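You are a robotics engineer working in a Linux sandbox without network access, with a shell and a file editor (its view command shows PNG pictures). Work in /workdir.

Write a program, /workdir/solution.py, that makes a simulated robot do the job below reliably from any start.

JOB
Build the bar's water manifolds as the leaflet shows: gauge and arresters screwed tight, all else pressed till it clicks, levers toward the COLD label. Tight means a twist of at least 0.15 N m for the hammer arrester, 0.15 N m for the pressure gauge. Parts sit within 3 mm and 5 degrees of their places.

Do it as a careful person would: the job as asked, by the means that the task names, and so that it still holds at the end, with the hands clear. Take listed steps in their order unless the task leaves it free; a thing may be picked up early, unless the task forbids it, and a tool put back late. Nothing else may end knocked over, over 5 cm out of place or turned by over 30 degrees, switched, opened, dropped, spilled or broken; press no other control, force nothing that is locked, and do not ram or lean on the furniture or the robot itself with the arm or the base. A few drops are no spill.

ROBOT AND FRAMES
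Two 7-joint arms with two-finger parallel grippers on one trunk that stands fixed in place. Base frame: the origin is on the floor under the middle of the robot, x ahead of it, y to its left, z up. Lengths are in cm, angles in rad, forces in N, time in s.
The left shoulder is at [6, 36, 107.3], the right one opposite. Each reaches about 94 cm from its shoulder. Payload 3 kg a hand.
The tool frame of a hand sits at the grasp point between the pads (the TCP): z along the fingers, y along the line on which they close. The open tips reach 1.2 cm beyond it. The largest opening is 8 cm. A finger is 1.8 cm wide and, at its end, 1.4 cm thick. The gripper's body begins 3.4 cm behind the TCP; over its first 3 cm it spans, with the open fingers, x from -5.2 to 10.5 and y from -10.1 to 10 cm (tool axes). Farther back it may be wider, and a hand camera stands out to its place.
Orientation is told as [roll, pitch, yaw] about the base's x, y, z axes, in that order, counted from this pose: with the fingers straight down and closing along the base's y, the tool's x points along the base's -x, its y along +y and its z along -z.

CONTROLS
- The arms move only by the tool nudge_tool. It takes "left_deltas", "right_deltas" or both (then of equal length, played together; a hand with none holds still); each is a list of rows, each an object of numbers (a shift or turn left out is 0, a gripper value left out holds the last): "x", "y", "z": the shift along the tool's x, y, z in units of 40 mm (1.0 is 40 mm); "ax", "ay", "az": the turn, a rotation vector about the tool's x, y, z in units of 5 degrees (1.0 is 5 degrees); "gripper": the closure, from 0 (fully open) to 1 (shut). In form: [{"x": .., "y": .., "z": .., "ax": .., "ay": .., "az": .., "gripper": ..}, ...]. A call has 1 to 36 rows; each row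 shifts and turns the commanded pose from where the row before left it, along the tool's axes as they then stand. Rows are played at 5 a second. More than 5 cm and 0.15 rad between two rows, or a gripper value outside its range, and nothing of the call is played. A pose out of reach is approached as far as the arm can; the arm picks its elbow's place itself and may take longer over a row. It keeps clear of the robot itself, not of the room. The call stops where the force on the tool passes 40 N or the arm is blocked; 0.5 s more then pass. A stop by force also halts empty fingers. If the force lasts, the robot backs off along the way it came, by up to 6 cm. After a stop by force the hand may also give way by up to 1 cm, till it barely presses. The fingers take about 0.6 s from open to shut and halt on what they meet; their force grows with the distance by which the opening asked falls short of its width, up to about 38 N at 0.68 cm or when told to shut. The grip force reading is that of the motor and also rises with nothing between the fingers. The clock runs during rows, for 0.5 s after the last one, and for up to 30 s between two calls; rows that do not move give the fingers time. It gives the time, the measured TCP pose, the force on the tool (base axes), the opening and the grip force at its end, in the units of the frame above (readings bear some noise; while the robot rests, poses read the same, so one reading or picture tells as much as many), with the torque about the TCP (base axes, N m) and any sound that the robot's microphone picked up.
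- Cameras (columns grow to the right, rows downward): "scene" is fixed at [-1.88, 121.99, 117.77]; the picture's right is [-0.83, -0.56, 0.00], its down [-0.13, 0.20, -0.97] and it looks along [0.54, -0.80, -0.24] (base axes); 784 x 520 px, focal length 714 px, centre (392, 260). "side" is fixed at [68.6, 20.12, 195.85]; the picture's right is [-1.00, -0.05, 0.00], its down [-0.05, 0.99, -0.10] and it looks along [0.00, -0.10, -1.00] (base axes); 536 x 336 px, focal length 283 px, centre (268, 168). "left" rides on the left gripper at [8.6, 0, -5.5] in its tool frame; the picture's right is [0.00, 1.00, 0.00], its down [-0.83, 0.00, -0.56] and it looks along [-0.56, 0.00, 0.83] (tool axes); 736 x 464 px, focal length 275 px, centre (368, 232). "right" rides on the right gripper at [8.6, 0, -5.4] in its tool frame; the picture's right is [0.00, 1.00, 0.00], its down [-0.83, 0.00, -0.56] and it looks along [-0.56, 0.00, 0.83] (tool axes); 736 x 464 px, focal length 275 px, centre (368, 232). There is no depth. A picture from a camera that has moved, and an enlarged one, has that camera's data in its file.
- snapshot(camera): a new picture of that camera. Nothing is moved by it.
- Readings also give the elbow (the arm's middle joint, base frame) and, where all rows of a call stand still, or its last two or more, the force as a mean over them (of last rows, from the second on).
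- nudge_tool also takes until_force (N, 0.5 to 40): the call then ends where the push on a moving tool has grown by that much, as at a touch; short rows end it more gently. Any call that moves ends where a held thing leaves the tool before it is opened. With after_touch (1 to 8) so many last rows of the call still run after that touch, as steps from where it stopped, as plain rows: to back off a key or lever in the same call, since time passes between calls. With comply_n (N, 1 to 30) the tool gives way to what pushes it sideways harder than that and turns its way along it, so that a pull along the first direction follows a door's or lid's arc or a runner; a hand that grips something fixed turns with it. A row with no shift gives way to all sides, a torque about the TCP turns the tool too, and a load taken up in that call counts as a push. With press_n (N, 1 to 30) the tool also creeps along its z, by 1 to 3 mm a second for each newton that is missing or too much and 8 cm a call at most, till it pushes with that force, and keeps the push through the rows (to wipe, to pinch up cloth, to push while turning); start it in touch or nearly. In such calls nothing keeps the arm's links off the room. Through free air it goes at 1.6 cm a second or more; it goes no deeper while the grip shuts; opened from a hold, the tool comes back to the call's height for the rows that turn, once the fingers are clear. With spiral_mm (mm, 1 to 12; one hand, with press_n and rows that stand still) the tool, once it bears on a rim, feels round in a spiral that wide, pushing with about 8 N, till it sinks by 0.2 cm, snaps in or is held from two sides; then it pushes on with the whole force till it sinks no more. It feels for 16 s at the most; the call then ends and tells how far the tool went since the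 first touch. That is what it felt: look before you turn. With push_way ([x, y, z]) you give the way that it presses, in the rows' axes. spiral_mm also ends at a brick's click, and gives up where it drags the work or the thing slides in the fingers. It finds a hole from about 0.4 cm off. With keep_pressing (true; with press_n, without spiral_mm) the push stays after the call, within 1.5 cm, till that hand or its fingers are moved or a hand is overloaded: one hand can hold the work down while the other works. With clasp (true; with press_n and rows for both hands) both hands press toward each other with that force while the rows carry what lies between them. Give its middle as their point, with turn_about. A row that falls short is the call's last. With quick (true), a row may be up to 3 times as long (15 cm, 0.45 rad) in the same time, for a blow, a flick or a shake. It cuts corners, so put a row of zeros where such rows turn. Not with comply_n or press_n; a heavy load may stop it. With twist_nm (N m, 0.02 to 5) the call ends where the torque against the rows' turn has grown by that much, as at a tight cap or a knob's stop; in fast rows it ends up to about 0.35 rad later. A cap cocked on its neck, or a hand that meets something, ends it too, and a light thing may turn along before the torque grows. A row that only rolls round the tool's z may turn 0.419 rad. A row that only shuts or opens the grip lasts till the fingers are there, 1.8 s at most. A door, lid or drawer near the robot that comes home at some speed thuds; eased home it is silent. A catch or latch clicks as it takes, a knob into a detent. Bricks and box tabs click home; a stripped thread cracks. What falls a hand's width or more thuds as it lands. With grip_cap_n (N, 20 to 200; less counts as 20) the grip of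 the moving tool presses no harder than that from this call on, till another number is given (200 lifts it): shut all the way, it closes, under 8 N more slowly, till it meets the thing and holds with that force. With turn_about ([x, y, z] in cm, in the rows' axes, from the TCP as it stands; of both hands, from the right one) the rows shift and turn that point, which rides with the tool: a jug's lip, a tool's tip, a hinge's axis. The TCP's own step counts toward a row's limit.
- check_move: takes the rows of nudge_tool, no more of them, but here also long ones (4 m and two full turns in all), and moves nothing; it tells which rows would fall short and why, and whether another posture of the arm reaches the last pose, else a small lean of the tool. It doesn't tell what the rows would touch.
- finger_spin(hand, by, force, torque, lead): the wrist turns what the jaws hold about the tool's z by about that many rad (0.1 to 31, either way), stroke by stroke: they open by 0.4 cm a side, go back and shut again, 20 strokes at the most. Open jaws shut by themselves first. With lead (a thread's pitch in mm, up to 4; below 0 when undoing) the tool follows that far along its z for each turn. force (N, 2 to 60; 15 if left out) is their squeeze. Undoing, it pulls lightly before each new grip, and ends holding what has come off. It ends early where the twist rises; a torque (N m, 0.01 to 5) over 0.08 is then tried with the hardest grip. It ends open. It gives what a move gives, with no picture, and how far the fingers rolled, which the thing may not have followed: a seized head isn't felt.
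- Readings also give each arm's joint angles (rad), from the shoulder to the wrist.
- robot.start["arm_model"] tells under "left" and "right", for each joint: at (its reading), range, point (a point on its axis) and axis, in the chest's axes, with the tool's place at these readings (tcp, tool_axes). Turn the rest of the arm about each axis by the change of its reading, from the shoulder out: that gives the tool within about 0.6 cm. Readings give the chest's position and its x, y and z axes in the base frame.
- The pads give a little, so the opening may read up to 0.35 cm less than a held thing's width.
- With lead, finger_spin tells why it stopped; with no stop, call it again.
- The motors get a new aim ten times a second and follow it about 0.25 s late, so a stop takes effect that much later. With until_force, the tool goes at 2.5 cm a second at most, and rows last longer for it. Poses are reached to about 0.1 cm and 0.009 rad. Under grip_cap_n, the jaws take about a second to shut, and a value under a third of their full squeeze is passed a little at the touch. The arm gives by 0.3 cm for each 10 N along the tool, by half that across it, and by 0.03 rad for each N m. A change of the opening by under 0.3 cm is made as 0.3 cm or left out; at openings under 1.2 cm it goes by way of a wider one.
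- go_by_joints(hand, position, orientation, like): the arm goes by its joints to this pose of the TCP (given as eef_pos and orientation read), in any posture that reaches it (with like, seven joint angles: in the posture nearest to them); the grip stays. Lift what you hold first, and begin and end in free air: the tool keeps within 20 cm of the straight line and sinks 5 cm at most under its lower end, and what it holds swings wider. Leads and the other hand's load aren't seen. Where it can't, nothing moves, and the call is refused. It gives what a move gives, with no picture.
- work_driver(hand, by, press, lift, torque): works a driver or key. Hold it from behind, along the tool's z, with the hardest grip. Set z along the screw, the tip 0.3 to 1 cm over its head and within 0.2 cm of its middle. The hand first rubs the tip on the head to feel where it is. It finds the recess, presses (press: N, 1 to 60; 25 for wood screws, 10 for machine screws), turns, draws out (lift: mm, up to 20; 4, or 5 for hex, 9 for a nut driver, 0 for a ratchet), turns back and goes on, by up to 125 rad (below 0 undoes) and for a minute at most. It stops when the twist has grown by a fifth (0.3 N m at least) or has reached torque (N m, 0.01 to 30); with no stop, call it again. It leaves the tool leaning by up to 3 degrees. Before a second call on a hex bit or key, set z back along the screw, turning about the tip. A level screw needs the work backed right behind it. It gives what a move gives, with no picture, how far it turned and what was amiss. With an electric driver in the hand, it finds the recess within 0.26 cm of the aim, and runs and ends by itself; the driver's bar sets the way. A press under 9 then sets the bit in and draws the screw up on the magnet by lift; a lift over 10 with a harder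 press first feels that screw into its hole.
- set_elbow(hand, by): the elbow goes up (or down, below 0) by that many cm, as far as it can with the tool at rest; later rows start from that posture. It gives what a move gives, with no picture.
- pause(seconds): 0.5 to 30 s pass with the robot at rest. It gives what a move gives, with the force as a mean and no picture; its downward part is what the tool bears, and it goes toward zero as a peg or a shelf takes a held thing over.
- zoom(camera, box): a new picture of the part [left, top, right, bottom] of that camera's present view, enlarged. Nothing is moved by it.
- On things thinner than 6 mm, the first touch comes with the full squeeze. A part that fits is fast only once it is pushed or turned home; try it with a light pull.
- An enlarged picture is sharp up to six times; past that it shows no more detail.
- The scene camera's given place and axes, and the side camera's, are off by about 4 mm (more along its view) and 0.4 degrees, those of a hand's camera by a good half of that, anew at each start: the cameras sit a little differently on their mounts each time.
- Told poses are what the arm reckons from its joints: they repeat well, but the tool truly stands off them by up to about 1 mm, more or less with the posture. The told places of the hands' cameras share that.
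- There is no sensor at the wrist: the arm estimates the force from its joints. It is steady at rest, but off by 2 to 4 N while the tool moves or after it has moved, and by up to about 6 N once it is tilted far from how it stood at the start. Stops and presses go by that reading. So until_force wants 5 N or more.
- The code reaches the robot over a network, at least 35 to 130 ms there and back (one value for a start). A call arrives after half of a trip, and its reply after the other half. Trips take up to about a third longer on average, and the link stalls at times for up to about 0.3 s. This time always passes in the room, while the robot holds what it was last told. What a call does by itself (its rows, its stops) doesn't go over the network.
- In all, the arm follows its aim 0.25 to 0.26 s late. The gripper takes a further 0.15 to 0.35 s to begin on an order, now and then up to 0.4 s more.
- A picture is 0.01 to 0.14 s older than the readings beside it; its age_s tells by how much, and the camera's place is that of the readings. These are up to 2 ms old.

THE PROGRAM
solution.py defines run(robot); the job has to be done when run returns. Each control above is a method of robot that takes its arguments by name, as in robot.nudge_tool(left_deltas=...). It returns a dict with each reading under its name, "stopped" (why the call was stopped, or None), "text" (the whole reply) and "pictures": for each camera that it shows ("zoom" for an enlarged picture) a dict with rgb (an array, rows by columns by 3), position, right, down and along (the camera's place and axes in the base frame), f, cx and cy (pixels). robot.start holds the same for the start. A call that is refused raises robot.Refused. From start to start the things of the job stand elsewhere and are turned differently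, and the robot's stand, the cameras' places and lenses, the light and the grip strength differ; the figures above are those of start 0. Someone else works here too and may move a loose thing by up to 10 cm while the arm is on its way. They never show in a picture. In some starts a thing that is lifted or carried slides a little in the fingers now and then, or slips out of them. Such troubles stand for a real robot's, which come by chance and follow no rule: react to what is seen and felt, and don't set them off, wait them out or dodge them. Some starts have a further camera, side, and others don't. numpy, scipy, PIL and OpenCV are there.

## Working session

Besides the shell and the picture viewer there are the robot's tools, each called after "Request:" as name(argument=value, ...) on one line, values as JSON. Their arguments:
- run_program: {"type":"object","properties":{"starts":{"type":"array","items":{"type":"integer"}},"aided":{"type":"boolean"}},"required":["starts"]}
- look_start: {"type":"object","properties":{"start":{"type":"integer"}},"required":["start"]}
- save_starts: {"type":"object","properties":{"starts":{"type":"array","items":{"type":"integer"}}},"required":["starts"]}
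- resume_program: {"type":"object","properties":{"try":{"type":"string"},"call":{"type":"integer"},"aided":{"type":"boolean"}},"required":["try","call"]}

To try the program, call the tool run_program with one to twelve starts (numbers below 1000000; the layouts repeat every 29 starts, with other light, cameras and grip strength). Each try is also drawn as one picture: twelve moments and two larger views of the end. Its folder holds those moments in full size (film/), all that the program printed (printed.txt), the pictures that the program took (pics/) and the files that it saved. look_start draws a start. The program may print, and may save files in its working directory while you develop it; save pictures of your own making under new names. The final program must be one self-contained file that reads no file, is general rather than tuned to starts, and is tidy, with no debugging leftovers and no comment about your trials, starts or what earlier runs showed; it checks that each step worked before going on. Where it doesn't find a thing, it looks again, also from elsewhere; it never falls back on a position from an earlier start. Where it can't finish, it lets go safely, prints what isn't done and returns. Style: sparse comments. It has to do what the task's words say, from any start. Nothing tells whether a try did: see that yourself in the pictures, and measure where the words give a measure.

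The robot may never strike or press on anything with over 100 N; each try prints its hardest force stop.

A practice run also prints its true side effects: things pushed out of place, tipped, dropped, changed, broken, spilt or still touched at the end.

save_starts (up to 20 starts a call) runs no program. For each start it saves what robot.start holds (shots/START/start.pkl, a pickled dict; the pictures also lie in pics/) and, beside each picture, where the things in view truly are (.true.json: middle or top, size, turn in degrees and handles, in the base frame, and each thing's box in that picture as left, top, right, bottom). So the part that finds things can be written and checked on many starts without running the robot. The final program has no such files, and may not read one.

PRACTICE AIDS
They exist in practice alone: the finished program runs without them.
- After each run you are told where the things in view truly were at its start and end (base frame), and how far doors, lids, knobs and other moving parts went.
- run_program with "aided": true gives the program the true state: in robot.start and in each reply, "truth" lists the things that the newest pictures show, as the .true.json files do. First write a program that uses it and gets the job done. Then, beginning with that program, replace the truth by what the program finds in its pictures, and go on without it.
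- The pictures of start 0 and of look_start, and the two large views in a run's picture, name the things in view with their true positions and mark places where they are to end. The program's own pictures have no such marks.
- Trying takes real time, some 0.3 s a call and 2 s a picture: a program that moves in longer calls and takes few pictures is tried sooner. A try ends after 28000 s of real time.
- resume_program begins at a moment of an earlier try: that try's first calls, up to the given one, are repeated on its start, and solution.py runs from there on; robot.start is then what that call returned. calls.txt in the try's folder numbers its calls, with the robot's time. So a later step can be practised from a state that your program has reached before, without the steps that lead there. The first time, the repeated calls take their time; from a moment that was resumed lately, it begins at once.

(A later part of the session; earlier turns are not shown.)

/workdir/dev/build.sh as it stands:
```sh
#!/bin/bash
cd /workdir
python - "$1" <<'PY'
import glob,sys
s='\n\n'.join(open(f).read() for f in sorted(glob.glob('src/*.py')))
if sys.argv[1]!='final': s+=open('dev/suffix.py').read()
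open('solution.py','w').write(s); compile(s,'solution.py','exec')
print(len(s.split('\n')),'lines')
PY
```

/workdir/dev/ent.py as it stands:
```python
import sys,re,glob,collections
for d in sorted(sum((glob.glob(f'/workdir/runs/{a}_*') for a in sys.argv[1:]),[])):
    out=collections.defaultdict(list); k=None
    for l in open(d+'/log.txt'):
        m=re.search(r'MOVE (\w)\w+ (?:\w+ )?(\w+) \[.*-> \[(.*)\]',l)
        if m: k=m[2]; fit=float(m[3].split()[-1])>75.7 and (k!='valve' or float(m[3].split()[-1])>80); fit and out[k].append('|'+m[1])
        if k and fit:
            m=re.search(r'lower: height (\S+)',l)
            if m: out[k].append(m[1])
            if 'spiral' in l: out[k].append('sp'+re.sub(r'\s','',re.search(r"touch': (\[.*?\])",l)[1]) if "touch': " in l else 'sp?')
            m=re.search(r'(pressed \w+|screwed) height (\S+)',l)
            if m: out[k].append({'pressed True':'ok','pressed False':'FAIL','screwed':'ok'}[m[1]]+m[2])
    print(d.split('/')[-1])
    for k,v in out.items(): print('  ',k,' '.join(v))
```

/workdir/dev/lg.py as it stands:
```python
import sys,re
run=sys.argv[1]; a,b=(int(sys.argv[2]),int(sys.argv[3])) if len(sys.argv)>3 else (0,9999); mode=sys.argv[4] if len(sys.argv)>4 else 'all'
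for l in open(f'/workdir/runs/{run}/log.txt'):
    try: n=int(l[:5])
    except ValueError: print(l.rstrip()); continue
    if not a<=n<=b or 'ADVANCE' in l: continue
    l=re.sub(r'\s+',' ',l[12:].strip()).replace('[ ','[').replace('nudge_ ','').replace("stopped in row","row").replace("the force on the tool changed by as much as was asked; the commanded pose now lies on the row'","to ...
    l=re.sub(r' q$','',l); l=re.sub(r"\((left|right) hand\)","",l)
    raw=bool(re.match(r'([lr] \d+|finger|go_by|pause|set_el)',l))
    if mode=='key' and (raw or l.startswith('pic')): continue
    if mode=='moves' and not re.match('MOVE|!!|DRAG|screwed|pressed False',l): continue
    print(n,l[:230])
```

View /workdir/start0/pics/000_scene.png

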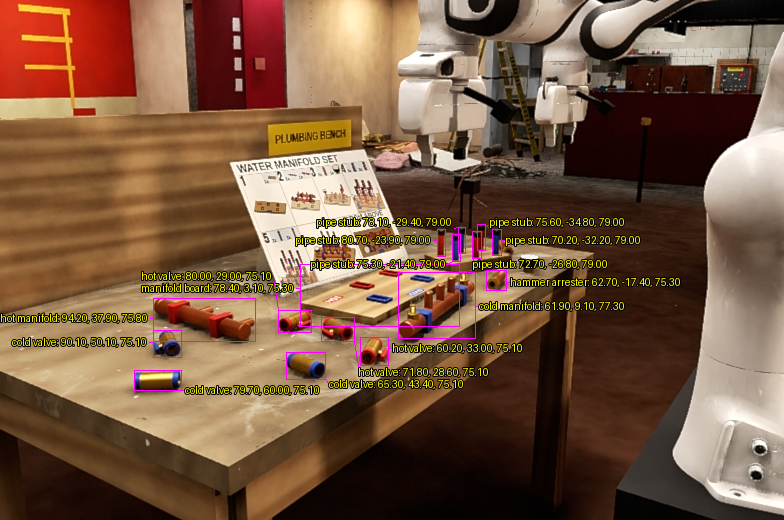

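```bash
cd /workdir; python dev/lg.py 023_start5 160 325 all | cut -c1-200
```

```text
160 r 3 [52.85, -3.15, 91.38] F [-0.3, -0.3, -1.3] w 5.45
160 MOVE left cold valve [76.09 35.99 77.05] -> [51.7 14.9 83.46] lean 0>0 skew 0 cost 0.5
161 r 18 [35.79, -66.02, 107.88] F [-0.2, 0.3, -0.1] w 7.99 q [-0.08 -0.49 -0.65 2.44 -0.32 1.12 -0.52]
162 l 29 [75.83, 35.91, 84.36] F [-0.2, 0.0, 1.9] w 7.99 q [-0.47 0.84 0.58 1.56 -0.55 0.91 -2.84]
163 pic 34 left
163 locate cold valve [0.84] [76.01 35.8 77.05] moved [-0.08 -0.18 0. ] 1.5 TRUE [0.05 -0. -0.05] tilt 0/0
164 l 4 [75.84, 35.8, 83.45] F [-1.0, 1.9, 1.0] w 4.0
165 l 9 {uf: 9} [75.78, 35.84, 79.44] F [-1.3, 1.9, 1.4] w 4.0 q [-0.44 0.93 0.54 1.54 -0.59 0.84 -2.85]
166 l 1 [75.78, 35.84, 79.43] F [-1.5, 1.9, 1.3] w 2.44
167 l 4 [75.75, 35.83, 83.0] F [1.0, 2.0, -1.5] w 2.44
168 l 35 [51.7, 14.93, 89.32] F [-1.6, 2.9, -0.7] w 2.42 q [0.09 0.17 0.33 2.38 -0.1 0.6 0.83]
169 pic 35 left
169 in hand [1.11] [0.05 0.03 0.01] [-0.06 -0.13 -0.37] TRUE [0.05 0. -0.03] tilt 0/0
169 locate board [1.08] [55.68 8.48 76.95] moved [-0.18 -0.33 0. ] 0.0 TRUE [0.01 -0.01 0.07] tilt 0/0
170 l 3 [51.58, 14.62, 88.36] F [-1.4, 1.7, 0.7] w 2.42
171 l 17 {uf: 6} [51.57, 14.6, 86.47] F [-0.8, 1.8, 0.7] w 2.41 q [0.11 0.24 0.31 2.39 -0.14 0.54 0.87] STOP row 14 : touchs line, as far along as t
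171 lower: height 0.65
171 entered: height 0.65 off [-0.01 0.05]
172 l 5 {'press_n': 16, 'push_way': [-0.0, -0.0, 1.0]} [51.59, 14.61, 86.32] F [-5.5, 3.8, 14.7] w 2.41
173 l 5 {'press_n': 22, 'push_way': [-0.0, -0.0, 1.0]} [51.6, 14.58, 85.82] F [-7.0, 4.8, 20.7] w 2.41 q HEARD snap
173 pressed True height 0.00
174 l 1 [51.59, 14.59, 85.82] F [-0.8, 2.2, 1.5] w 3.91
175 l 3 [51.57, 14.61, 89.01] F [-0.2, 2.1, -1.1] w 3.91
175 MOVE left cold valve [56.31 60.15 75.18] -> [60. 54.27 77.05] lean 42>48 skew 0 cost 4.3
176 l 26 [53.27, 61.84, 80.62] F [-1.6, 0.7, 2.3] w 7.99 q [-0.49 0.45 -0.1 2.27 1.61 0.64 0.67]
177 pic 36 left
177 locate cold valve [1.21] [56.28 60.23 75.18] moved [-0.03 0.08 0. ] 1.0 TRUE [0.06 -0.02 0. ] tilt 90/90
178 l 4 [53.39, 61.74, 79.78] F [-2.5, 2.4, 2.4] w 4.0
179 l 9 {uf: 9} [53.42, 61.74, 75.82] F [-1.7, 2.3, 2.4] w 4.0 q [-0.53 0.58 -0.05 2.2 1.72 0.62 0.56]
180 l 1 [53.42, 61.78, 75.81] F [-1.8, 2.5, 2.4] w 2.38
181 l 4 [53.33, 61.74, 79.24] F [-1.0, 2.3, -0.6] w 2.38
182 l 36 [58.14, 56.78, 90.43] F [-1.8, 4.2, -0.5] w 2.38 q [-0.49 0.47 0.09 1.81 0.04 1.27 -1.52]
183 l 19 [60.43, 54.39, 83.43] F [-0.2, 3.3, -0.2] w 2.38 q [-0.53 0.99 0.34 1.21 -0.27 1.83 -3.06]
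184 pic 37 left
184 in hand [1.02] [-0.03 0. 0.01] [0.01 -0.48 1.24] TRUE [-0.03 -0.05 -0.03] tilt 1/1
185 l 4 [60.57, 54.35, 80.9] F [-0.5, 3.1, 0.1] w 2.38
186 l 6 {uf: 5} [60.52, 54.33, 80.36] F [-1.4, 3.8, 2.8] w 2.38 q STOP row 5 : touchs line, as far along as th
186 lower: height 0.00
187 l 1 [60.51, 54.33, 80.35] F [-1.2, 3.7, 2.5] w 3.88
188 l 3 [60.52, 54.32, 84.32] F [-0.4, 1.1, 0.7] w 3.88
188 MOVE left cold valve [60.02 53.94 77.05] -> [51.93 9.08 83.44] lean 0>0 skew 0 cost 0.5
189 l 36 [60.04, 54.26, 85.69] F [-2.2, 1.4, 1.8] w 7.99 q [-0.04 0.41 -0.28 2.15 0.2 0.6 0.58]
190 l 2 [60.04, 54.26, 84.46] F [-0.4, 1.5, 1.7] w 7.99
191 pic 38 left
191 locate cold valve [1.08] [59.9 54.03 77.05] moved [-0.12 0.1 0. ] 0.7 TRUE [0.11 0.02 -0.05] tilt 0/0
192 l 4 [59.9, 54.28, 83.35] F [0.2, 3.0, 0.2] w 4.0
193 l 9 {uf: 9} [59.9, 54.28, 79.43] F [0.4, 0.8, 1.1] w 4.0 q [-0.08 0.55 -0.23 2.12 0.25 0.5 0.54]
194 l 1 [59.93, 54.27, 79.42] F [1.0, 1.1, 1.2] w 2.51
195 l 4 [59.88, 54.24, 82.93] F [0.6, 2.6, -0.9] w 2.51
196 l 20 [51.92, 9.05, 89.08] F [-0.2, 2.5, 1.2] w 2.51 q [0.4 0.24 0.13 2.28 -0.06 0.64 0.13]
197 pic 39 left
197 in hand [1.17] [0.03 0.03 0.01] [0.1 -0.03 0.88] TRUE [0.14 -0.03 -0.01] tilt 0/0
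197 locate board [1.1] [55.52 8.69 77.16] moved [-0.02 0.01 0. ] 0.0 TRUE [0.03 -0.03 0.07] tilt 0/0
198 l 3 [51.94, 9.04, 88.35] F [0.1, 1.3, 1.1] w 2.51
199 l 17 {uf: 6} [51.91, 9.06, 86.9] F [0.4, 0.8, -0.6] w 2.51 q [0.41 0.28 0.12 2.28 -0.07 0.59 0.14] STOP row 10 : touchs line, as far along as t
199 lower: height 1.10
199 entered: height 1.10 off [-0.02 0.01]
200 l 5 {'press_n': 16, 'push_way': [-0.01, -0.0, 1.0]} [51.96, 9.05, 86.39] F [-5.6, 2.7, 13.5] w 2.51
201 l 5 {'press_n': 22, 'push_way': [-0.01, -0.0, 1.0]} [52.06, 9.03, 86.26] F [-4.8, 4.1, 20.2] w 2.51
202 l 5 {'press_n': 28, 'push_way': [-0.0, -0.0, 1.0]} [52.09, 9.0, 86.23] F [-6.6, 5.4, 26.8] w 2.51
203 l 18 [52.16, 9.01, 85.95] F [-4.6, 1.3, 2.3] w 2.51 q [0.41 0.3 0.12 2.29 -0.08 0.54 0.14] STOP row 11 : the force on the tool passed its limit at 42 N (the readings are from after the stop); the 
203 pressed False height 0.15
204 l 8 [52.22, 9.0, 90.82] F [0.0, 1.8, -18.5] w 2.51
204 !! the cold valve has to go the other way round
205 l 10 [72.32, 15.92, 82.4] F [-0.7, 0.9, 0.0] w 2.44 q [0.24 0.75 0.07 1.62 -0.07 0.77 -0.17]
206 pic 40 left
206 in hand [0.4, 0.4, 0.36, 0.5, 0.36, 0.41] [-0. -0. 0.] [0. 0. 0.] TRUE [-0.46 0.37 -0.31] tilt 14/179
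207 l 4 [72.61, 16.03, 81.68] F [-6.3, 5.4, 28.8] w 2.39
208 l 16 {uf: 5} [72.58, 16.0, 81.49] F [-1.9, 2.0, 1.2] w 2.41 q [0.23 0.78 0.07 1.59 -0.06 0.78 -0.18] STOP row 3 : touchs line, as far along as th
208 lower: height 2.08
208 !! something is in the way under the cold valve
209 l 2 [72.25, 15.95, 82.46] F [-1.2, 2.7, 1.1] w 2.41
210 pic 41 left
210 in hand [0.44, 0.42, 0.41, 0.46, 0.31, 0.41] [-0. -0. 0.] [0. 0. 0.] TRUE [-0.66 0.51 0.22] tilt 16/180
211 l 4 [72.56, 15.83, 81.41] F [-3.8, 1.3, 24.0] w 2.41
212 l 15 {uf: 5} [72.56, 15.84, 81.41] F [-1.6, 1.2, 2.4] w 2.41 q [0.23 0.78 0.07 1.59 -0.07 0.77 -0.18] STOP row 3 : touchs line, as far along as th
212 lower: height 2.00
212 !! something is in the way under the cold valve
213 l 2 [72.23, 15.99, 82.42] F [-1.2, 0.5, -0.2] w 2.41
214 pic 42 left
214 in hand [0.43, 0.45, 0.39, 0.46, 0.33, 0.38] [-0. -0. 0.] [0. 0. 0.] TRUE [-0.74 0.56 0.26] tilt 19/180
215 l 4 [72.57, 15.81, 81.38] F [-3.5, 2.3, 24.5] w 2.41
216 l 14 {uf: 5} [72.52, 15.84, 81.37] F [-2.7, 2.3, 2.0] w 2.41 q [0.24 0.78 0.07 1.6 -0.07 0.76 -0.17] STOP row 3 : touchs line, as far along as th
216 lower: height 1.96
216 !! something is in the way under the cold valve
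217 l 18 [58.2, 54.27, 80.9] F [-1.5, -0.4, 0.1] w 2.39 q [-0.17 0.47 -0.16 2.2 0.14 0.48 -0.15]
218 l 18 {uf: 6} [58.19, 54.3, 79.66] F [-2.8, 0.4, 1.5] w 2.39 q [-0.17 0.5 -0.15 2.19 0.15 0.46 -0.16] STOP row 6 : touchs line, as far along as th
219 l 1 [58.19, 54.3, 79.66] F [-2.6, 0.1, 1.6] w 3.91
220 l 3 [58.22, 54.31, 83.66] F [-0.1, 0.6, 1.3] w 3.91
221 l 22 [61.5, 60.35, 91.62] F [-1.3, 1.3, 0.4] w 7.99 q [-0.61 0.37 0.2 2. -0.1 0.78 -2.44]
222 pic 43 left
223 l 27 [54.49, 47.89, 91.65] F [0.7, 0.7, 1.0] w 7.99 q [-0.15 0.1 -0.09 2.39 0.01 0.65 0.8 ]
224 pic 44 left
224 locate cold valve [1.11, 0.62] [50.61 54.72 75.18] moved [-7.58 0.65 -2.05] 97.1 TRUE [0.03 0.01 0. ] tilt 90/90
224 MOVE left cold valve [50.61 54.72 75.18] -> [60.24 53.86 77.05] lean 42>48 skew 0 cost 3.8
225 l 14 [53.87, 55.52, 80.77] F [-1.4, 2.3, 1.0] w 7.99 q [-0.31 0.73 -0.04 1.69 -0.1 1.45 -0.13]
226 pic 45 left
226 locate cold valve [1.23] [50.68 54.78 75.18] moved [0.07 0.05 0. ] 0.1 TRUE [-0.04 -0.04 0. ] tilt 90/90
227 l 4 [53.89, 55.63, 79.77] F [-0.8, 2.3, 0.4] w 4.0
228 l 9 {uf: 9} [53.92, 55.6, 75.8] F [-2.5, 1.4, 2.3] w 4.0 q [-0.31 0.83 -0.04 1.66 -0.09 1.38 -0.13]
229 l 1 [53.92, 55.6, 75.8] F [-2.2, 1.7, 2.4] w 2.39
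230 l 4 [53.86, 55.6, 79.28] F [-1.5, 1.9, 0.2] w 2.39
231 l 29 [60.57, 54.25, 83.36] F [0.2, 2.8, 1.7] w 2.39 q [-0.75 0.96 0.45 1.34 -0.02 1.67 -2.66]
232 pic 46 left
232 in hand [1.11] [0.01 0.05 0.02] [-0.39 -0.65 -1.51] TRUE [0.02 -0.02 -0.02] tilt 179/1
233 l 4 [60.63, 54.13, 81.05] F [1.2, 2.3, -1.3] w 2.39
234 l 7 {uf: 5} [60.61, 54.11, 80.43] F [1.0, 2.5, 1.1] w 2.39 q STOP row 6 : touchs line, as far along as th
234 lower: height 0.03
235 l 1 [60.61, 54.12, 80.43] F [1.1, 2.5, 1.0] w 3.89
236 l 3 [60.63, 54.16, 84.4] F [-1.5, 1.1, 1.0] w 3.89
236 MOVE left cold valve [60.08 53.89 77.05] -> [51.91 9.1 83.44] lean 0>0 skew 0 cost 0.4
237 l 14 [60.29, 53.74, 84.44] F [-1.2, 1.1, 1.3] w 7.99 q [-0.48 0.43 0.16 2.14 -0.1 0.58 -1.29]
238 pic 47 left
238 locate cold valve [1.17] [59.97 53.95 77.05] moved [-0.11 0.06 0. ] 0.7 TRUE [0.03 -0.03 -0.05] tilt 180/0
239 l 4 [60.3, 53.9, 83.4] F [-2.3, 0.3, 1.5] w 4.0
240 l 9 {uf: 9} [60.23, 53.85, 79.39] F [-1.1, 2.3, 0.8] w 4.0 q [-0.46 0.54 0.13 2.12 -0.15 0.49 -1.28]
241 l 1 [60.21, 53.83, 79.38] F [-1.4, 2.0, 0.7] w 2.51
242 l 4 [60.19, 53.86, 82.88] F [-0.4, 0.1, -0.1] w 2.51
243 l 20 [52.06, 9.07, 89.28] F [-1.4, 2.3, 0.7] w 2.51 q [0.08 0.26 0.45 2.27 -0.19 0.64 0.22]
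244 pic 48 left
244 in hand [1.19] [-0.05 0.03 -0.01] [-0.23 -0.2 0.98] TRUE [0.03 -0.02 -0.01] tilt 180/1
244 locate board [0.05, 1.13, 0.35, 0.42] [66.24 14.01 77.18] moved [11.04 5.05 0.02] 28.3 TRUE [0.09 -0.08 0.05] tilt 0/0
245 l 9 [63.36, 16.21, 89.27] F [-0.6, 1.5, 2.4] w 2.51 q [-0.1 0.45 0.46 1.99 -0.28 0.76 -0.41]
246 pic 49 left
246 in hand [1.32] [0.01 0.01 -0. ] [0.15 -0.02 -0. ] TRUE [0.07 0.01 0.01] tilt 180/0
246 locate board [1.1] [66.27 13.96 77.18] moved [0.03 -0.05 0. ] 0.1 TRUE [0.06 -0.03 0.05] tilt 0/0
247 l 3 [63.24, 16.15, 88.32] F [-0.7, 1.5, 1.6] w 2.51
248 l 17 {uf: 6} [63.32, 16.16, 85.74] F [-0.8, 2.9, 1.1] w 2.51 q [-0.08 0.52 0.42 2. -0.33 0.69 -0.38] STOP row 17 : touchs line, as far along as t
248 lower: height -0.05
248 entered: height -0.05 off [0.09 0.08]
249 l 5 {'press_n': 16, 'push_way': [-0.0, -0.0, 1.0]} [63.32, 16.15, 85.73] F [-3.1, 5.0, 14.1] w 2.51
250 l 5 {'press_n': 22, 'push_way': [-0.0, -0.0, 1.0]} [63.33, 16.14, 85.73] F [-5.3, 6.1, 20.5] w 2.51
251 l 5 {'press_n': 28, 'push_way': [-0.0, -0.0, 1.0]} [63.35, 16.14, 85.73] F [-7.6, 7.2, 26.6] w 2.51
251 pressed False height -0.06
252 l 8 [63.3, 16.16, 89.39] F [-0.7, 2.0, -0.1] w 2.51
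252 !! the cold valve has to go the other way round
253 l 16 [58.03, -10.15, 82.45] F [-1.2, 2.7, 1.4] w 2.51 q [0.34 0.83 0.46 1.57 -0.45 0.85 -0.06]
254 pic 50 left
254 in hand [1.34] [0. 0. -0.] [0.03 0.09 -0.15] TRUE [0.03 -0.04 0.09] tilt 180/180
255 l 4 [58.24, -10.06, 80.0] F [-1.4, 1.9, 2.3] w 2.51
256 l 7 {uf: 5} [58.21, -10.11, 79.34] F [-1.7, 2.7, 2.1] w 2.51 q STOP row 7 : touchs line, as far along as th
256 lower: height -0.05
257 l 1 [58.21, -10.11, 79.34] F [-1.6, 2.5, 2.1] w 4.0
258 l 3 [58.21, -10.05, 83.3] F [-1.6, 1.4, 1.8] w 4.0
258 MOVE left cold valve [61.47 44.97 75.18] -> [59.81 46.19 77.05] lean 24>66 skew 0 cost 4.7
259 l 23 [58.57, 43.22, 80.69] F [0.2, 1.7, 1.4] w 7.99 q [0.07 0.45 -0.32 2.32 -1.3 0.04 1.75]
260 pic 51 left
260 locate cold valve [1.07] [61.44 45.02 75.18] moved [-0.03 0.05 0. ] 0.1 TRUE [0.16 -0.05 0. ] tilt 90/90
261 l 4 [58.74, 43.39, 79.68] F [-1.2, 0.8, 1.9] w 4.0
262 l 9 {uf: 9} [58.8, 43.28, 75.75] F [-1.3, 2.5, 2.0] w 4.0 q [-0.29 0.58 0.06 2.2 -1.7 0.19 2.05]
263 l 1 [58.79, 43.29, 75.75] F [-1.3, 2.5, 2.1] w 2.38
264 l 4 [58.71, 43.28, 79.17] F [-1.7, 2.1, -0.4] w 2.38
265 l 16 [60.02, 46.52, 83.19] F [-1.5, 3.1, -0.9] w 2.38 q [-0.92 1.1 0.7 1.4 0.1 1.71 0.75]
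266 pic 52 left
266 in hand [0.77, 0.84, 0.82, 1.39] [-0.24 0.04 0.16] [-0.13 17.86 -0.04] TRUE [0.47 0.66 -0.03] tilt 1/17
267 l 4 [60.01, 46.46, 83.58] F [-1.1, 2.2, -0.9] w 2.38
268 pic 53 left
268 in hand [1.41] [-0. 0.01 0. ] [-0.05 -0.01 0.28] TRUE [0.52 0.65 0.22] tilt 18/0
269 l 4 [60.04, 46.48, 81.21] F [-0.8, 2.3, -0.2] w 2.38
270 l 7 {uf: 5} [60.13, 46.52, 80.45] F [-1.2, 3.1, 0.1] w 2.38 q STOP row 7 : touchs line, as far along as th
270 lower: height -0.04
271 l 1 [60.13, 46.52, 80.45] F [-1.1, 2.9, 0.6] w 3.88
272 l 3 [60.02, 46.55, 84.43] F [1.7, 3.9, -0.5] w 3.88
272 MOVE left cold valve [60.08 46.02 77.05] -> [63.29 16.07 83.45] lean 0>0 skew 0 cost 0.7
273 l 11 [59.93, 46.16, 84.44] F [-1.0, 2.2, 1.8] w 7.99 q [-0.6 0.4 0.4 2.22 -0.28 0.56 1.84]
274 pic 54 left
274 locate cold valve [0.13, 0.98, 0.32] [60.83 48.06 77.05] moved [1. 1.58 0. ] 146.2 TRUE [0.64 -1.11 -0.05] tilt 0/0
274 !! the cold valve has been moved
274 MOVE left cold valve [60.83 48.06 77.05] -> [63.29 16.07 83.45] lean 0>0 skew 0 cost 0.4
275 l 31 [60.93, 47.72, 84.41] F [-2.1, 0.0, 1.6] w 7.99 q [-1.2 0.72 1. 2.12 -0.89 0.8 -1.52]
276 pic 55 left
276 locate cold valve [0.96] [60.76 47.98 77.05] moved [-0.01 -0.06 0. ] 13.7 TRUE [0.79 -1. -0.05] tilt 0/0
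276 !! the cold valve has been moved
276 MOVE left cold valve [60.76 47.98 77.05] -> [63.29 16.07 83.45] lean 0>0 skew 0 cost 0.4
277 l 12 [60.98, 47.68, 84.4] F [-0.6, 0.0, -0.2] w 7.99 q [-1.03 0.59 0.81 2.14 -0.68 0.7 -0.37]
278 pic 56 left
278 locate cold valve [0.97] [60.91 48.03 77.05] moved [0.09 0.03 0. ] 14.1 TRUE [0.56 -1.07 -0.05] tilt 0/0
278 !! the cold valve has been moved
278 MOVE left cold valve [60.91 48.03 77.05] -> [63.29 16.07 83.45] lean 0>0 skew 0 cost 1.1
279 l 8 [60.98, 47.77, 84.45] F [-1.2, 1.1, 1.8] w 7.99
280 pic 57 left
280 locate cold valve [0.87] [60.87 47.99 77.05] moved [-0.06 -0.03 0. ] 4.0 TRUE [0.57 -1.04 -0.05] tilt 0/0
281 l 4 [61.01, 47.77, 83.35] F [-0.4, 2.2, 2.0] w 3.99
282 l 9 {uf: 9} [60.89, 47.71, 79.42] F [0.6, 2.2, 1.8] w 3.99 q [-1.06 0.76 0.83 2.09 -0.91 0.7 -1.07]
283 l 1 [60.88, 47.71, 79.42] F [0.0, 2.3, 1.9] w 2.49
284 l 4 [60.93, 47.81, 82.9] F [-0.9, 1.3, 1.5] w 2.49
285 l 17 [63.29, 16.13, 89.31] F [-2.0, 1.9, -0.9] w 2.49 q [-0.47 0.6 0.86 1.97 -0.61 0.84 0.3 ]
286 pic 58 left
286 in hand [0.96, 0.96, 0.96, 0.96, 1.0, 0.93] [0.01 0.03 0. ] [-0.11 -0.02 0.02] TRUE [1.22 -0.18 0.05] tilt 0/0
286 locate board [1.1] [66.29 13.95 77.18] moved [0.02 -0. 0. ] 0.1 TRUE [0.04 -0.02 0.05] tilt 0/0
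287 l 3 [63.33, 16.02, 88.32] F [-0.7, 2.5, -1.4] w 2.49
288 l 17 {uf: 6} [63.32, 16.05, 87.07] F [0.4, 2.4, -1.7] w 2.49 q [-0.43 0.63 0.81 1.97 -0.64 0.81 0.33] STOP row 9 : touchs line, as far along as th
288 lower: height 1.27
288 entered: height 1.27 off [0.02 0.04]
289 l 5 {'press_n': 16, 'push_way': [0.0, -0.0, 1.0]} [63.4, 16.07, 86.34] F [-4.9, 3.9, 13.0] w 2.49
290 l 5 {'press_n': 22, 'push_way': [-0.0, 0.0, 1.0]} [63.43, 16.01, 85.78] F [-3.7, 5.6, 15.8] w 2.49 q HEARD snap
290 pressed True height -0.02
291 l 1 [63.44, 16.03, 85.78] F [-0.1, 2.5, 1.7] w 3.99
292 l 3 [63.44, 16.04, 89.04] F [-0.5, 3.7, 0.8] w 3.99
292 MOVE left hot valve [70.26 43.94 75.18] -> [71.74 42.07 77.05] lean 24>66 skew 0 cost 4.7
293 l 31 [73.22, 43.25, 80.62] F [0.0, 2.4, 2.0] w 7.99 q [-0.6 1.27 0.96 1.09 -0.93 1.63 -3. ]
294 pic 59 left
294 locate hot valve [1.04] [70.29 43.92 75.18] moved [0.02 -0.02 0. ] 0.1 TRUE [0.07 0.05 0. ] tilt 90/90
295 l 4 [73.42, 43.24, 79.7] F [0.1, 1.1, 1.9] w 3.99
296 l 9 {uf: 9} [73.41, 43.23, 75.66] F [-1.5, 1.3, -0.6] w 3.99 q [-0.56 1.35 0.91 1.03 -0.94 1.58 -3.02]
297 l 1 [73.41, 43.22, 75.68] F [-1.5, 1.0, -0.5] w 2.38
298 l 4 [73.38, 43.29, 79.14] F [-1.3, 1.2, 0.6] w 2.38
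299 l 36 [72.06, 42.57, 83.3] F [-0.8, 2.7, 1.0] w 2.38 q [-0.86 1.11 0.76 1.41 0.23 1.22 0.4 ]
300 l 7 [71.81, 42.45, 83.15] F [-0.1, 3.9, 0.6] w 2.38
301 pic 60 left
301 in hand [0.98, 1.05, 1.02, 1.36] [-0.05 0.02 -0.09] [-0.16 16.39 0.01] TRUE [0.11 0.66 -0.21] tilt 1/16
302 l 4 [71.72, 42.38, 83.3] F [-0.5, 1.4, -0.3] w 2.38
303 pic 61 left
303 in hand [1.33] [-0.01 0.01 -0. ] [-0.03 -0.01 -0.43] TRUE [0.07 0.68 -0. ] tilt 16/1
304 l 4 [71.77, 42.37, 80.77] F [0.0, 1.6, -0.5] w 2.38
305 l 7 {uf: 5} [71.78, 42.34, 80.43] F [-0.5, 1.8, 1.1] w 2.38 q STOP row 5 : touchs line, as far along as th
305 lower: height 0.24
306 l 1 [71.78, 42.34, 80.43] F [-0.3, 1.9, 1.2] w 3.88
307 l 3 [71.78, 42.32, 84.41] F [0.0, 2.2, 0.2] w 3.88
307 MOVE left hot valve [71.99 41.95 77.05] -> [72.86 17.81 83.45] lean 0>0 skew 0 cost 0.5
308 l 36 [71.71, 42.05, 86.24] F [-0.9, 2.7, 1.4] w 7.99 q [-0.97 0.99 1.05 1.71 -0.86 1.02 -2.18]
309 l 8 [71.7, 41.99, 84.4] F [0.4, 2.1, 3.0] w 7.99
310 pic 62 left
310 locate hot valve [0.14, 0.74, 0.39] [71.58 43.71 77.05] moved [0.13 1.73 0. ] 156.1 TRUE [1.26 -0.05 -0.05] tilt 0/0
310 !! the hot valve has been moved
310 MOVE left hot valve [71.58 43.71 77.05] -> [72.86 17.81 83.45] lean 0>0 skew 0 cost 0.1
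311 l 28 [71.95, 43.64, 84.46] F [0.6, 0.5, 0.7] w 7.99 q [-0.64 0.75 0.59 1.73 -0.54 0.83 0.36]
312 pic 63 left
312 locate hot valve [0.84] [71.6 43.75 77.05] moved [0.02 0.01 0. ] 6.8 TRUE [1.25 -0.13 -0.05] tilt 0/0
313 l 4 [71.87, 43.74, 83.43] F [0.5, 1.2, 0.9] w 4.0
314 l 9 {uf: 9} [71.85, 43.78, 79.39] F [-1.1, 2.1, 2.6] w 4.0 q [-0.61 0.84 0.55 1.71 -0.6 0.76 0.28]
315 l 1 [71.84, 43.78, 79.38] F [-1.0, 1.8, 2.5] w 2.46
316 l 4 [71.85, 43.76, 82.87] F [0.2, 1.9, -0.5] w 2.46
317 l 13 [72.75, 17.83, 89.29] F [0.5, 1.9, 0.8] w 2.46 q [-0.33 0.8 0.74 1.59 -0.61 1. 0.18]
318 pic 64 left
318 in hand [1.02] [-0.07 0.03 -0. ] [-0.14 0.12 -0.1 ] TRUE [1.08 -0.65 0.06] tilt 0/0
318 locate board [1.06] [66.18 14.02 77.38] moved [-0.01 -0. 0. ] 0.1 TRUE [0.05 -0.02 0.05] tilt 0/0
319 l 3 [72.82, 17.88, 88.3] F [1.2, 1.2, 0.6] w 2.45
320 l 17 {uf: 6} [72.86, 17.82, 86.98] F [1.6, 0.3, -1.2] w 2.45 q [-0.33 0.84 0.74 1.58 -0.65 0.98 0.19] STOP row 10 : touchs line, as far along as t
320 lower: height 1.18
320 entered: height 1.18 off [0.08 0.02]
321 l 5 {'press_n': 16, 'push_way': [-0.0, 0.0, 1.0]} [72.88, 17.82, 86.39] F [-2.3, 1.8, 13.1] w 2.45
322 l 5 {'press_n': 22, 'push_way': [-0.0, 0.0, 1.0]} [72.93, 17.8, 86.22] F [-1.8, 2.0, 20.9] w 2.45
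323 l 5 {'press_n': 28, 'push_way': [0.0, 0.0, 1.0]} [72.95, 17.79, 85.74] F [-6.0, 3.9, 26.4] w 2.45 q HEARD snap
323 pressed True height -0.06
324 l 1 [72.95, 17.79, 85.76] F [0.4, 1.1, 2.6] w 3.95
325 l 3 [72.83, 17.9, 88.32] F [1.2, 1.4, 0.9] w 3.95
325 MOVE left hot valve [61.98 36.67 75.18] -> [56.07 40.26 77.05] lean 48>42 skew 0 cost 4.5
```

```bash
cd /workdir; python dev/ov.py 023_start5:266 023_start5:301 023_start5:184 023_start5:286 023_start5:318 023_start5:197 && python -c "
from PIL import Image
im=Image.open('/tmp/a.png'); im.resize((im.width*2//3,im.height*2//3)).save('/tmp/a.png')"; python dev/ent.py 023 | cut -c1-220 | head -70
```

```text
0.77 0.84 0.82 1.39 023_start5:266 [-0.24  0.04  0.16] [-0.13 17.86 -0.04]
0.98 1.05 1.02 1.36 023_start5:301 [-0.05  0.02 -0.09] [-0.16 16.39  0.01]
1.02 023_start5:184 [-0.03  0.    0.01] [ 0.01 -0.48  1.24]
0.96 0.96 0.96 0.96 1.00 0.93 023_start5:286 [0.01 0.03 0.  ] [-0.11 -0.02  0.02]
1.02 023_start5:318 [-0.07  0.03 -0.  ] [-0.14  0.12 -0.1 ]
1.17 023_start5:197 [0.03 0.03 0.01] [ 0.1  -0.03  0.88]
023_start4
   manifold |r 0.14 ok0.01 |l 0.05 |l 0.44 sp[-0.02,0.09,-0.01] ok0.04
   gauge |r 0.63 ok0.14
   arrester |l 0.72 ok0.06 |r 0.60 ok0.01
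   valve |l 1.22 ok-0.06 |l 1.17 ok-0.01 |l 1.01 ok-0.06 |l 0.96 ok-0.09 |l 1.18 ok-0.13 |l 1.11 ok0.00
   stub |r 0.14 ok-0.02 |r 0.24 ok-0.01 |r 0.16 ok-0.01 |r 0.17 ok-0.02 |r 0.11 ok-0.04 |r 0.02 ok-0.14
023_start5
   manifold |l 0.12 ok-0.01 |l 0.12 ok-0.05
   gauge |r 0.79 ok0.34
   arrester |r 0.88 ok0.58 |r 0.87 ok0.40
   valve |l 0.65 ok0.00 |l 1.10 FAIL0.15 2.08 2.00 1.96 |l -0.05 FAIL-0.06 -0.05 |l |l |l |l 1.27 ok-0.02 |l |l 1.18 ok-0.06 |l 1.19 ok-0.06 |l 1.23 ok-0.02 |l 1.22 ok-0.03
   stub |r 0.19 ok0.03 |r 0.22 ok0.07 |r 1.88 0.16 ok-0.02 |r 1.85 1.86 2.02 1.92 2.10 2.02 0.16 ok0.01 |r 2.06 0.14 ok0.00 |l 0.20 ok0.03
023_start6
   manifold |r 0.17 FAIL-0.02 0.02 |r 0.14 ok0.04 |r 0.21 ok0.09
   gauge |r 0.87 ok0.02
   arrester |r 0.77 ok0.17 |r 1.38 sp[0.02,-0.38,-0.55] ok0.09
   valve |l 1.91 sp[0.04,0.02,-0.69] ok0.07 |l 1.89 sp[0.04,0.02,-0.64] ok0.17 |l 1.05 ok-0.31 |l 2.10 sp[-0.31,0.32,-1.3] ok0.23 |l 1.95 sp[-0.11,0.07,-1.36] ok-0.02 |r -0.02 FAIL-0.02 -0.01
023_start7
   manifold |r 0.23 FAIL-0.07 0.00 |r 0.15 ok0.02 |r 0.14 ok0.01
   arrester |r 0.69 ok0.19
   gauge |r 0.70 ok0.06
```

View /tmp/a.png

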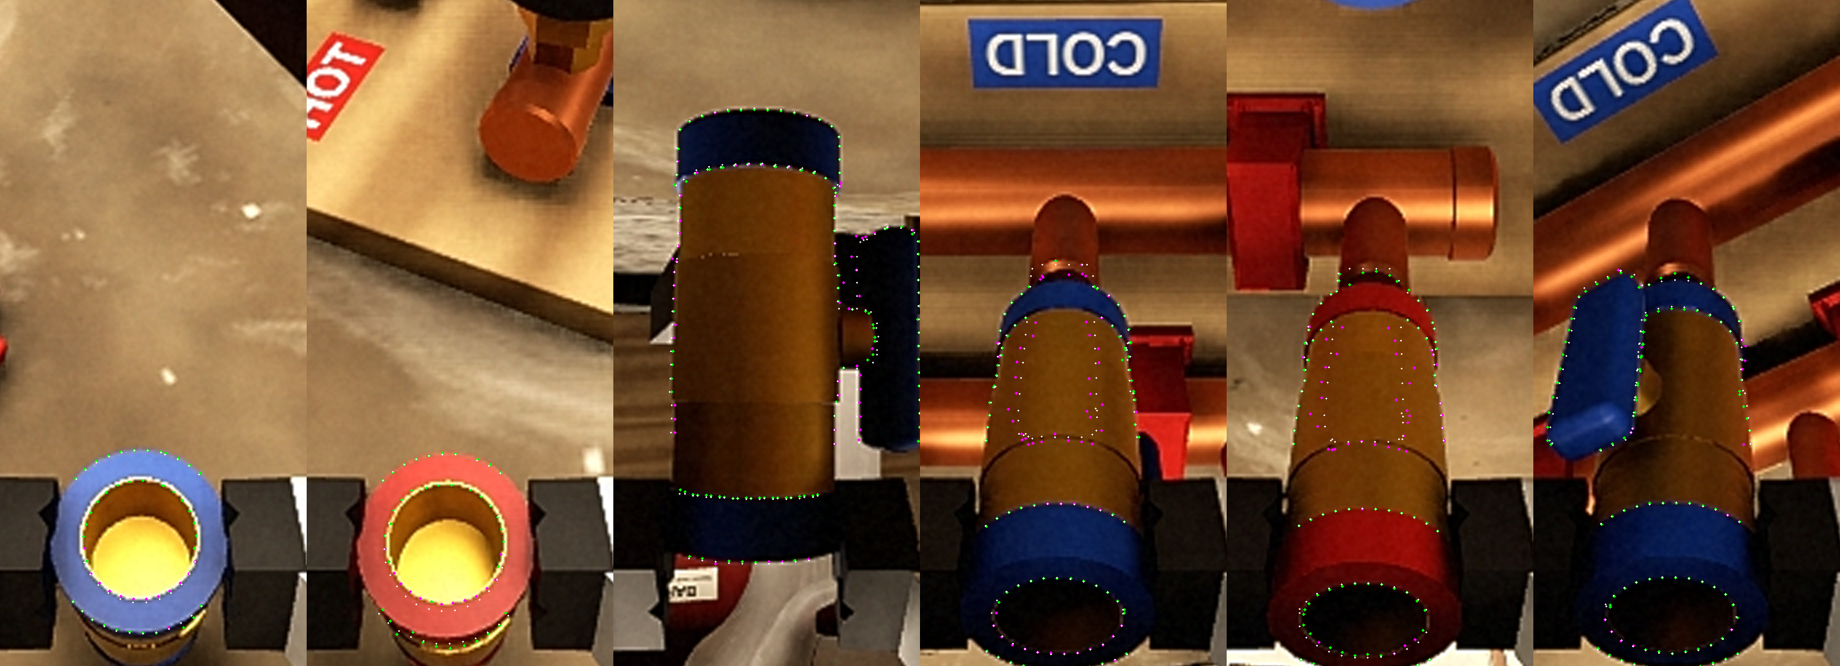

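```bash
cd /workdir; cat /tmp/t2.py; cat dev/lib.py; cat dev/t_plan.py | head -40; ls runs/*/meas.pkl; grep -h "in hand" runs/02[1-3]*/log.txt | awk -F'in hand' '{print $2}' | grep -v "^ \[[0-9.]*\] " | cut -c1-150 | wc -l
```

```text
exec(open('/workdir/dev/ov.py').read().split("if __name__")[0])
def centre(k): P=surface(k)[0]; return (P.min(0)+P.max(0))/2
for run in sys.argv[2:]:
  last=-9
  for m in pickle.load(open(f'/workdir/runs/{run}/meas.pkl','rb')):
    first=m['n']-last>6; last=m['n']
    if not any(k in m['kind'] for k in sys.argv[1].split(',')) or not first: continue
    T=m['pose']@m['held']
    tr=m['truth']; tr=tr['things'] if isinstance(tr,dict) else tr
    c=apply(T,centre(m['kind'])); o=[x for x in tr if m['kind'].split()[-1] in x['name'].split()[-1]]
    x=min(o,key=lambda x:np.linalg.norm(c-x['centre'])) if o else None
    r,h,v,p,m=record(run,m['n']); r.measure(h,v); D=h.held@inv(m['held'])
    R=m['pose'][:3,:3]; ok=x and np.linalg.norm(c-x['centre'])<2
    print(run[9:],m['n'],m['kind'][-6:],'lean %.0f'%(np.arccos(-R[2,2])/DEG),'T',*(((x['centre']-c)@R,x['tilt']) if ok else ('-',)),'M',(apply(m['pose']@h.held,centre(m['kind']))-c)@R,(rotvec(D[:3,:3])/DEG).round(1))
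import sys,glob,os,pickle,json,time
for _f in sorted(glob.glob('/workdir/src/*.py')):
    exec(compile(open(_f).read(),_f,'exec'))
from PIL import Image
np.set_printoptions(precision=2,suppress=True,linewidth=170)
def tl(p,yaw=0,pitch=0,roll=0): return pose(p,rot(Z*yaw*DEG)@rot(Y*pitch*DEG)@rot(X*roll*DEG)@DOWN)
_AM=pickle.load(open('/workdir/shots/0/start.pkl','rb'))['arm_model']
def fk(h,q):
    m=_AM[h]; T=np.eye(4); pts=[]
    for i in range(7):
        p=np.array(m['point'][i]); a=unit(np.array(m['axis'][i]))
        pts.append(apply(T,p)+[0,0,107.3])
        T=T@pose(p)@turn(a*(q[i]-m['at'][i]))@pose(-p)
    return pose([0,0,107.3])@T@pose(m['tcp'],np.array(m['tool_axes']).T),np.array(pts)
exec(open('/workdir/dev/data.py').read())
class FH:
    def __init__(s,name): s.name=name; s.side=1 if name=='left' else -1; s.shoulder=np.add(_AM[name]['point'][0],[0,0,107.3])
hands=[FH('left'),FH('right')]
def world(s):
    f,m=pickle.load(open(f'/workdir/dev/found{s}.pkl','rb')); th=[]
    for k,T in f:
        if k=='full rack':
            th.append(Thing('rack',T)); th+=[Thing(('cold' if p==BLUE else 'hot')+' stub',T@at) for p,at in HOLES]
        else: th.append(Thing(k,T))
    return th
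def area_of(th):
    P=np.vstack([apply(t.T,t.cloud[::5]) for t in th]); P=P[P[:,2]<BENCH+5]
    m=np.zeros(Ground.SHAPE,np.uint8); cv2.fillConvexPoly(m,cv2.convexHull(((P[:,:2]-Ground.LO)/Ground.CELL).astype(np.int32)[:,::-1].copy()),1); return m>0
def desc(m):
    g=m.goal@inv(m.held)
    return '%s %s lean %.0f>%.0f to %s cost %.1f'%(m.hand.name[0],m.part.kind,np.arccos(-m.grasp[2,2])/DEG,np.arccos(-g[2,2])/DEG,m.goal[:3,3].round(0),m.cost)
if __name__=='__main__':
  print({k:(len(v),sum(g.fits for g in v)) for k,v in GRIPS.items()})
  for s in map(int,sys.argv[1:]):
    th=world(s); area=area_of(th); board=th[1]
    for p in th[2:]:
        if p.kind=='rack': continue
        t=time.time(); others=[x for x in th if x is not p]
        o=holds(p,hands,others); t1=time.time()
        r=Route(p,[board.T@S for S in SEATS[p.kind]],hands,others,area); t2=time.time()
        d=r.direct(o); t3=time.time(); u=r.upright(o); t4=time.time()
        print(p.kind,p.middle().round(0),len(o),len(r.last),[desc(m) for m in d],[desc(m) for m in u],'%.2f %.2f %.2f %.2f'%(t1-t,t2-t1,t3-t2,t4-t3))
runs/022_start1/meas.pkl
runs/022_start10/meas.pkl
runs/022_start15/meas.pkl
runs/022_start2/meas.pkl
runs/023_start4/meas.pkl
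runs/023_start5/meas.pkl
runs/023_start6/meas.pkl
runs/023_start7/meas.pkl
48
```

```bash
cd /workdir; for s in 4 5 6 7; do cp runs/023_start$s/found.pkl dev/found$s.pkl; done; touch dev/survey_only; dev/build.sh; grep -h "in hand" runs/02[2-3]*/log.txt | grep -v "in hand \[[0-9.]*\] " | sed 's/  */ /g' | cut -c1-150
```

```text
1654 lines
 143 518.8 in hand [0.81, 0.79, 0.84, 0.84, 0.85, 0.34] [ 0.16 0.05 -0.06] [-0.09 0.8 0.13] TRUE [-0.07 -0.13 -0.19] tilt 0/1
 155 541.0 in hand [0.97, 0.93, 0.95, 0.88, 0.67, 0.76] [-0.11 0.03 0.03] [-0.28 1.55 0. ] TRUE [-0.08 -0.11 0.09] tilt 0/1
 304 962.2 in hand [1.0, 0.98, 1.01] [-0.01 -0. 0. ] [ 0.22 -0.62 -0.14] TRUE [ 0.03 0.01 -0.01] tilt 1/1
 516 1453.7 in hand [0.87, 0.86, 1.16] [ 0.09 -0.01 -1.41] [ 0.58 -2.21 0.23] TRUE [-0.06 -0.04 0.08] tilt 2/2
 137 408.9 in hand [0.9, 1.0, 1.03] [-0.15 0.01 0.09] [-0.52 0.9 -0.09] TRUE [0.02 0.08 0.04] tilt 1/1
 151 547.0 in hand [0.97, 1.02] [0.08 0.01 0.02] [-0.02 0.54 -0.19] TRUE [ 8.88 34.04 3.54] tilt 0/1
 166 579.0 in hand [0.85, 0.84, 0.82, 0.84, 0.7, 0.48] [ 0.02 0.02 -0.04] [-0.3 2.99 -0.15] TRUE [-7.8 -0.26 -2.92] tilt 0/3
 168 580.5 in hand [0.74, 0.76, 0.79, 0.71, 0.72, 0.41] [-0.05 0. 0.02] [ 0.01 0.95 -0.22] TRUE [-7.99 -0.09 -2.71] tilt 0/1
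 302 951.1 in hand [0.99, 0.98, 1.0] [-0.07 0.01 0.04] [ 0.19 -0.98 0.52] TRUE [-0.01 0.01 0.06] tilt 0/1
 158 547.8 in hand [0.89, 0.91, 0.93, 0.89, 0.8, 0.53] [ 0.03 0.05 -0.05] [-0.37 4.36 0.16] TRUE [-7.48 -1.58 -2.99] tilt 0/4
 160 549.1 in hand [0.78, 0.78, 0.78, 0.79, 0.74, 0.49] [-0.04 0.01 0.01] [0.13 0.56 0.11] TRUE [-7.82 -1.64 -2.82] tilt 0/1
 222 690.1 in hand [0.94, 0.95, 0.95, 0.93, 0.63, 0.48] [-0.03 0.02 -0.01] [0.63 2.59 0.14] TRUE [ 8.05 0.73 -2.64] tilt 0/3
 224 691.6 in hand [0.91, 0.9, 0.92, 0.87, 0.62, 0.55] [-0.07 0.01 0.03] [ 0.2 1.1 -0.02] TRUE [ 8.05 0.65 -2.84] tilt 0/1
 306 975.9 in hand [0.81, 1.03] [ 0.02 -0.06 -0.09] [ 0.06 9.09 -0.95] TRUE [0.3 0.1 0.03] tilt 1/9
 334 1023.4 in hand [0.78, 1.0] [ 0. -0.09 -0.05] [ 0.21 8.9 -0.53] TRUE [ 0.06 0.26 -0.12] tilt 1/9
 377 1107.7 in hand [0.99, 1.0] [-0.05 0.03 0.06] [-0.03 -0.5 -0.4 ] TRUE [0.03 0.12 0.15] tilt 0/0
 68 161.7 in hand [0.98, 0.97, 0.93, 0.96, 0.93, 0.48] [-0.04 -0. -0.02] [-0.03 0.44 0.27] TRUE [ 0.05 -0.01 0.07] tilt 0/0
 414 1174.0 in hand [0.94, 1.32] [-0.06 -0. 0.08] [-0.01 3.4 -0.26] TRUE [0.16 0.15 0.04] tilt 1/4
 52 128.5 in hand [0.88, 1.03] [0.23 0.04 0.29] [0.22 0.77 0.15] TRUE [ 0.04 -0.05 -0.09] tilt 1/1
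 115 373.4 in hand [0.9, 1.12] [ 0.27 0.04 -0.3 ] [ 0. -1.07 0.84] TRUE [ 0.07 0.11 -0.23] tilt 0/1
 206 820.7 in hand [0.4, 0.4, 0.36, 0.5, 0.36, 0.41] [-0. -0. 0.] [0. 0. 0.] TRUE [-0.46 0.37 -0.31] tilt 14/179
 210 825.4 in hand [0.44, 0.42, 0.41, 0.46, 0.31, 0.41] [-0. -0. 0.] [0. 0. 0.] TRUE [-0.66 0.51 0.22] tilt 16/180
 214 830.1 in hand [0.43, 0.45, 0.39, 0.46, 0.33, 0.38] [-0. -0. 0.] [0. 0. 0.] TRUE [-0.74 0.56 0.26] tilt 19/180
 266 937.7 in hand [0.77, 0.84, 0.82, 1.39] [-0.24 0.04 0.16] [-0.13 17.86 -0.04] TRUE [ 0.47 0.66 -0.03] tilt 1/17
 286 973.6 in hand [0.96, 0.96, 0.96, 0.96, 1.0, 0.93] [0.01 0.03 0. ] [-0.11 -0.02 0.02] TRUE [ 1.22 -0.18 0.05] tilt 0/0
 301 1008.9 in hand [0.98, 1.05, 1.02, 1.36] [-0.05 0.02 -0.09] [-0.16 16.39 0.01] TRUE [ 0.11 0.66 -0.21] tilt 1/16
 75 181.6 in hand [0.48, 0.6, 0.53, 1.27] [-0.15 -0.06 0.09] [ 6.7 11.21 -3.83] TRUE [0.08 0.02 0.08] tilt 11/11
 235 825.6 in hand [0.88, 1.12] [ 0.35 -0.04 0.36] [0.35 0.77 0.26] TRUE [ 0.11 0.22 -0.06] tilt 2/1
 40 105.5 in hand [0.74, 0.8, 0.27, 0.75, 0.18, 0.42] [ 0.13 -0.05 0.02] [0.51 0.07 0.12] TRUE [-0.02 -0.04 -0.18] tilt 0/0
 154 464.0 in hand [0.96, 0.98, 0.99, 0.96, 0.99, 1.03] [ 0.01 -0.07 0.01] [-0.04 -0.16 -0.12] TRUE none
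```

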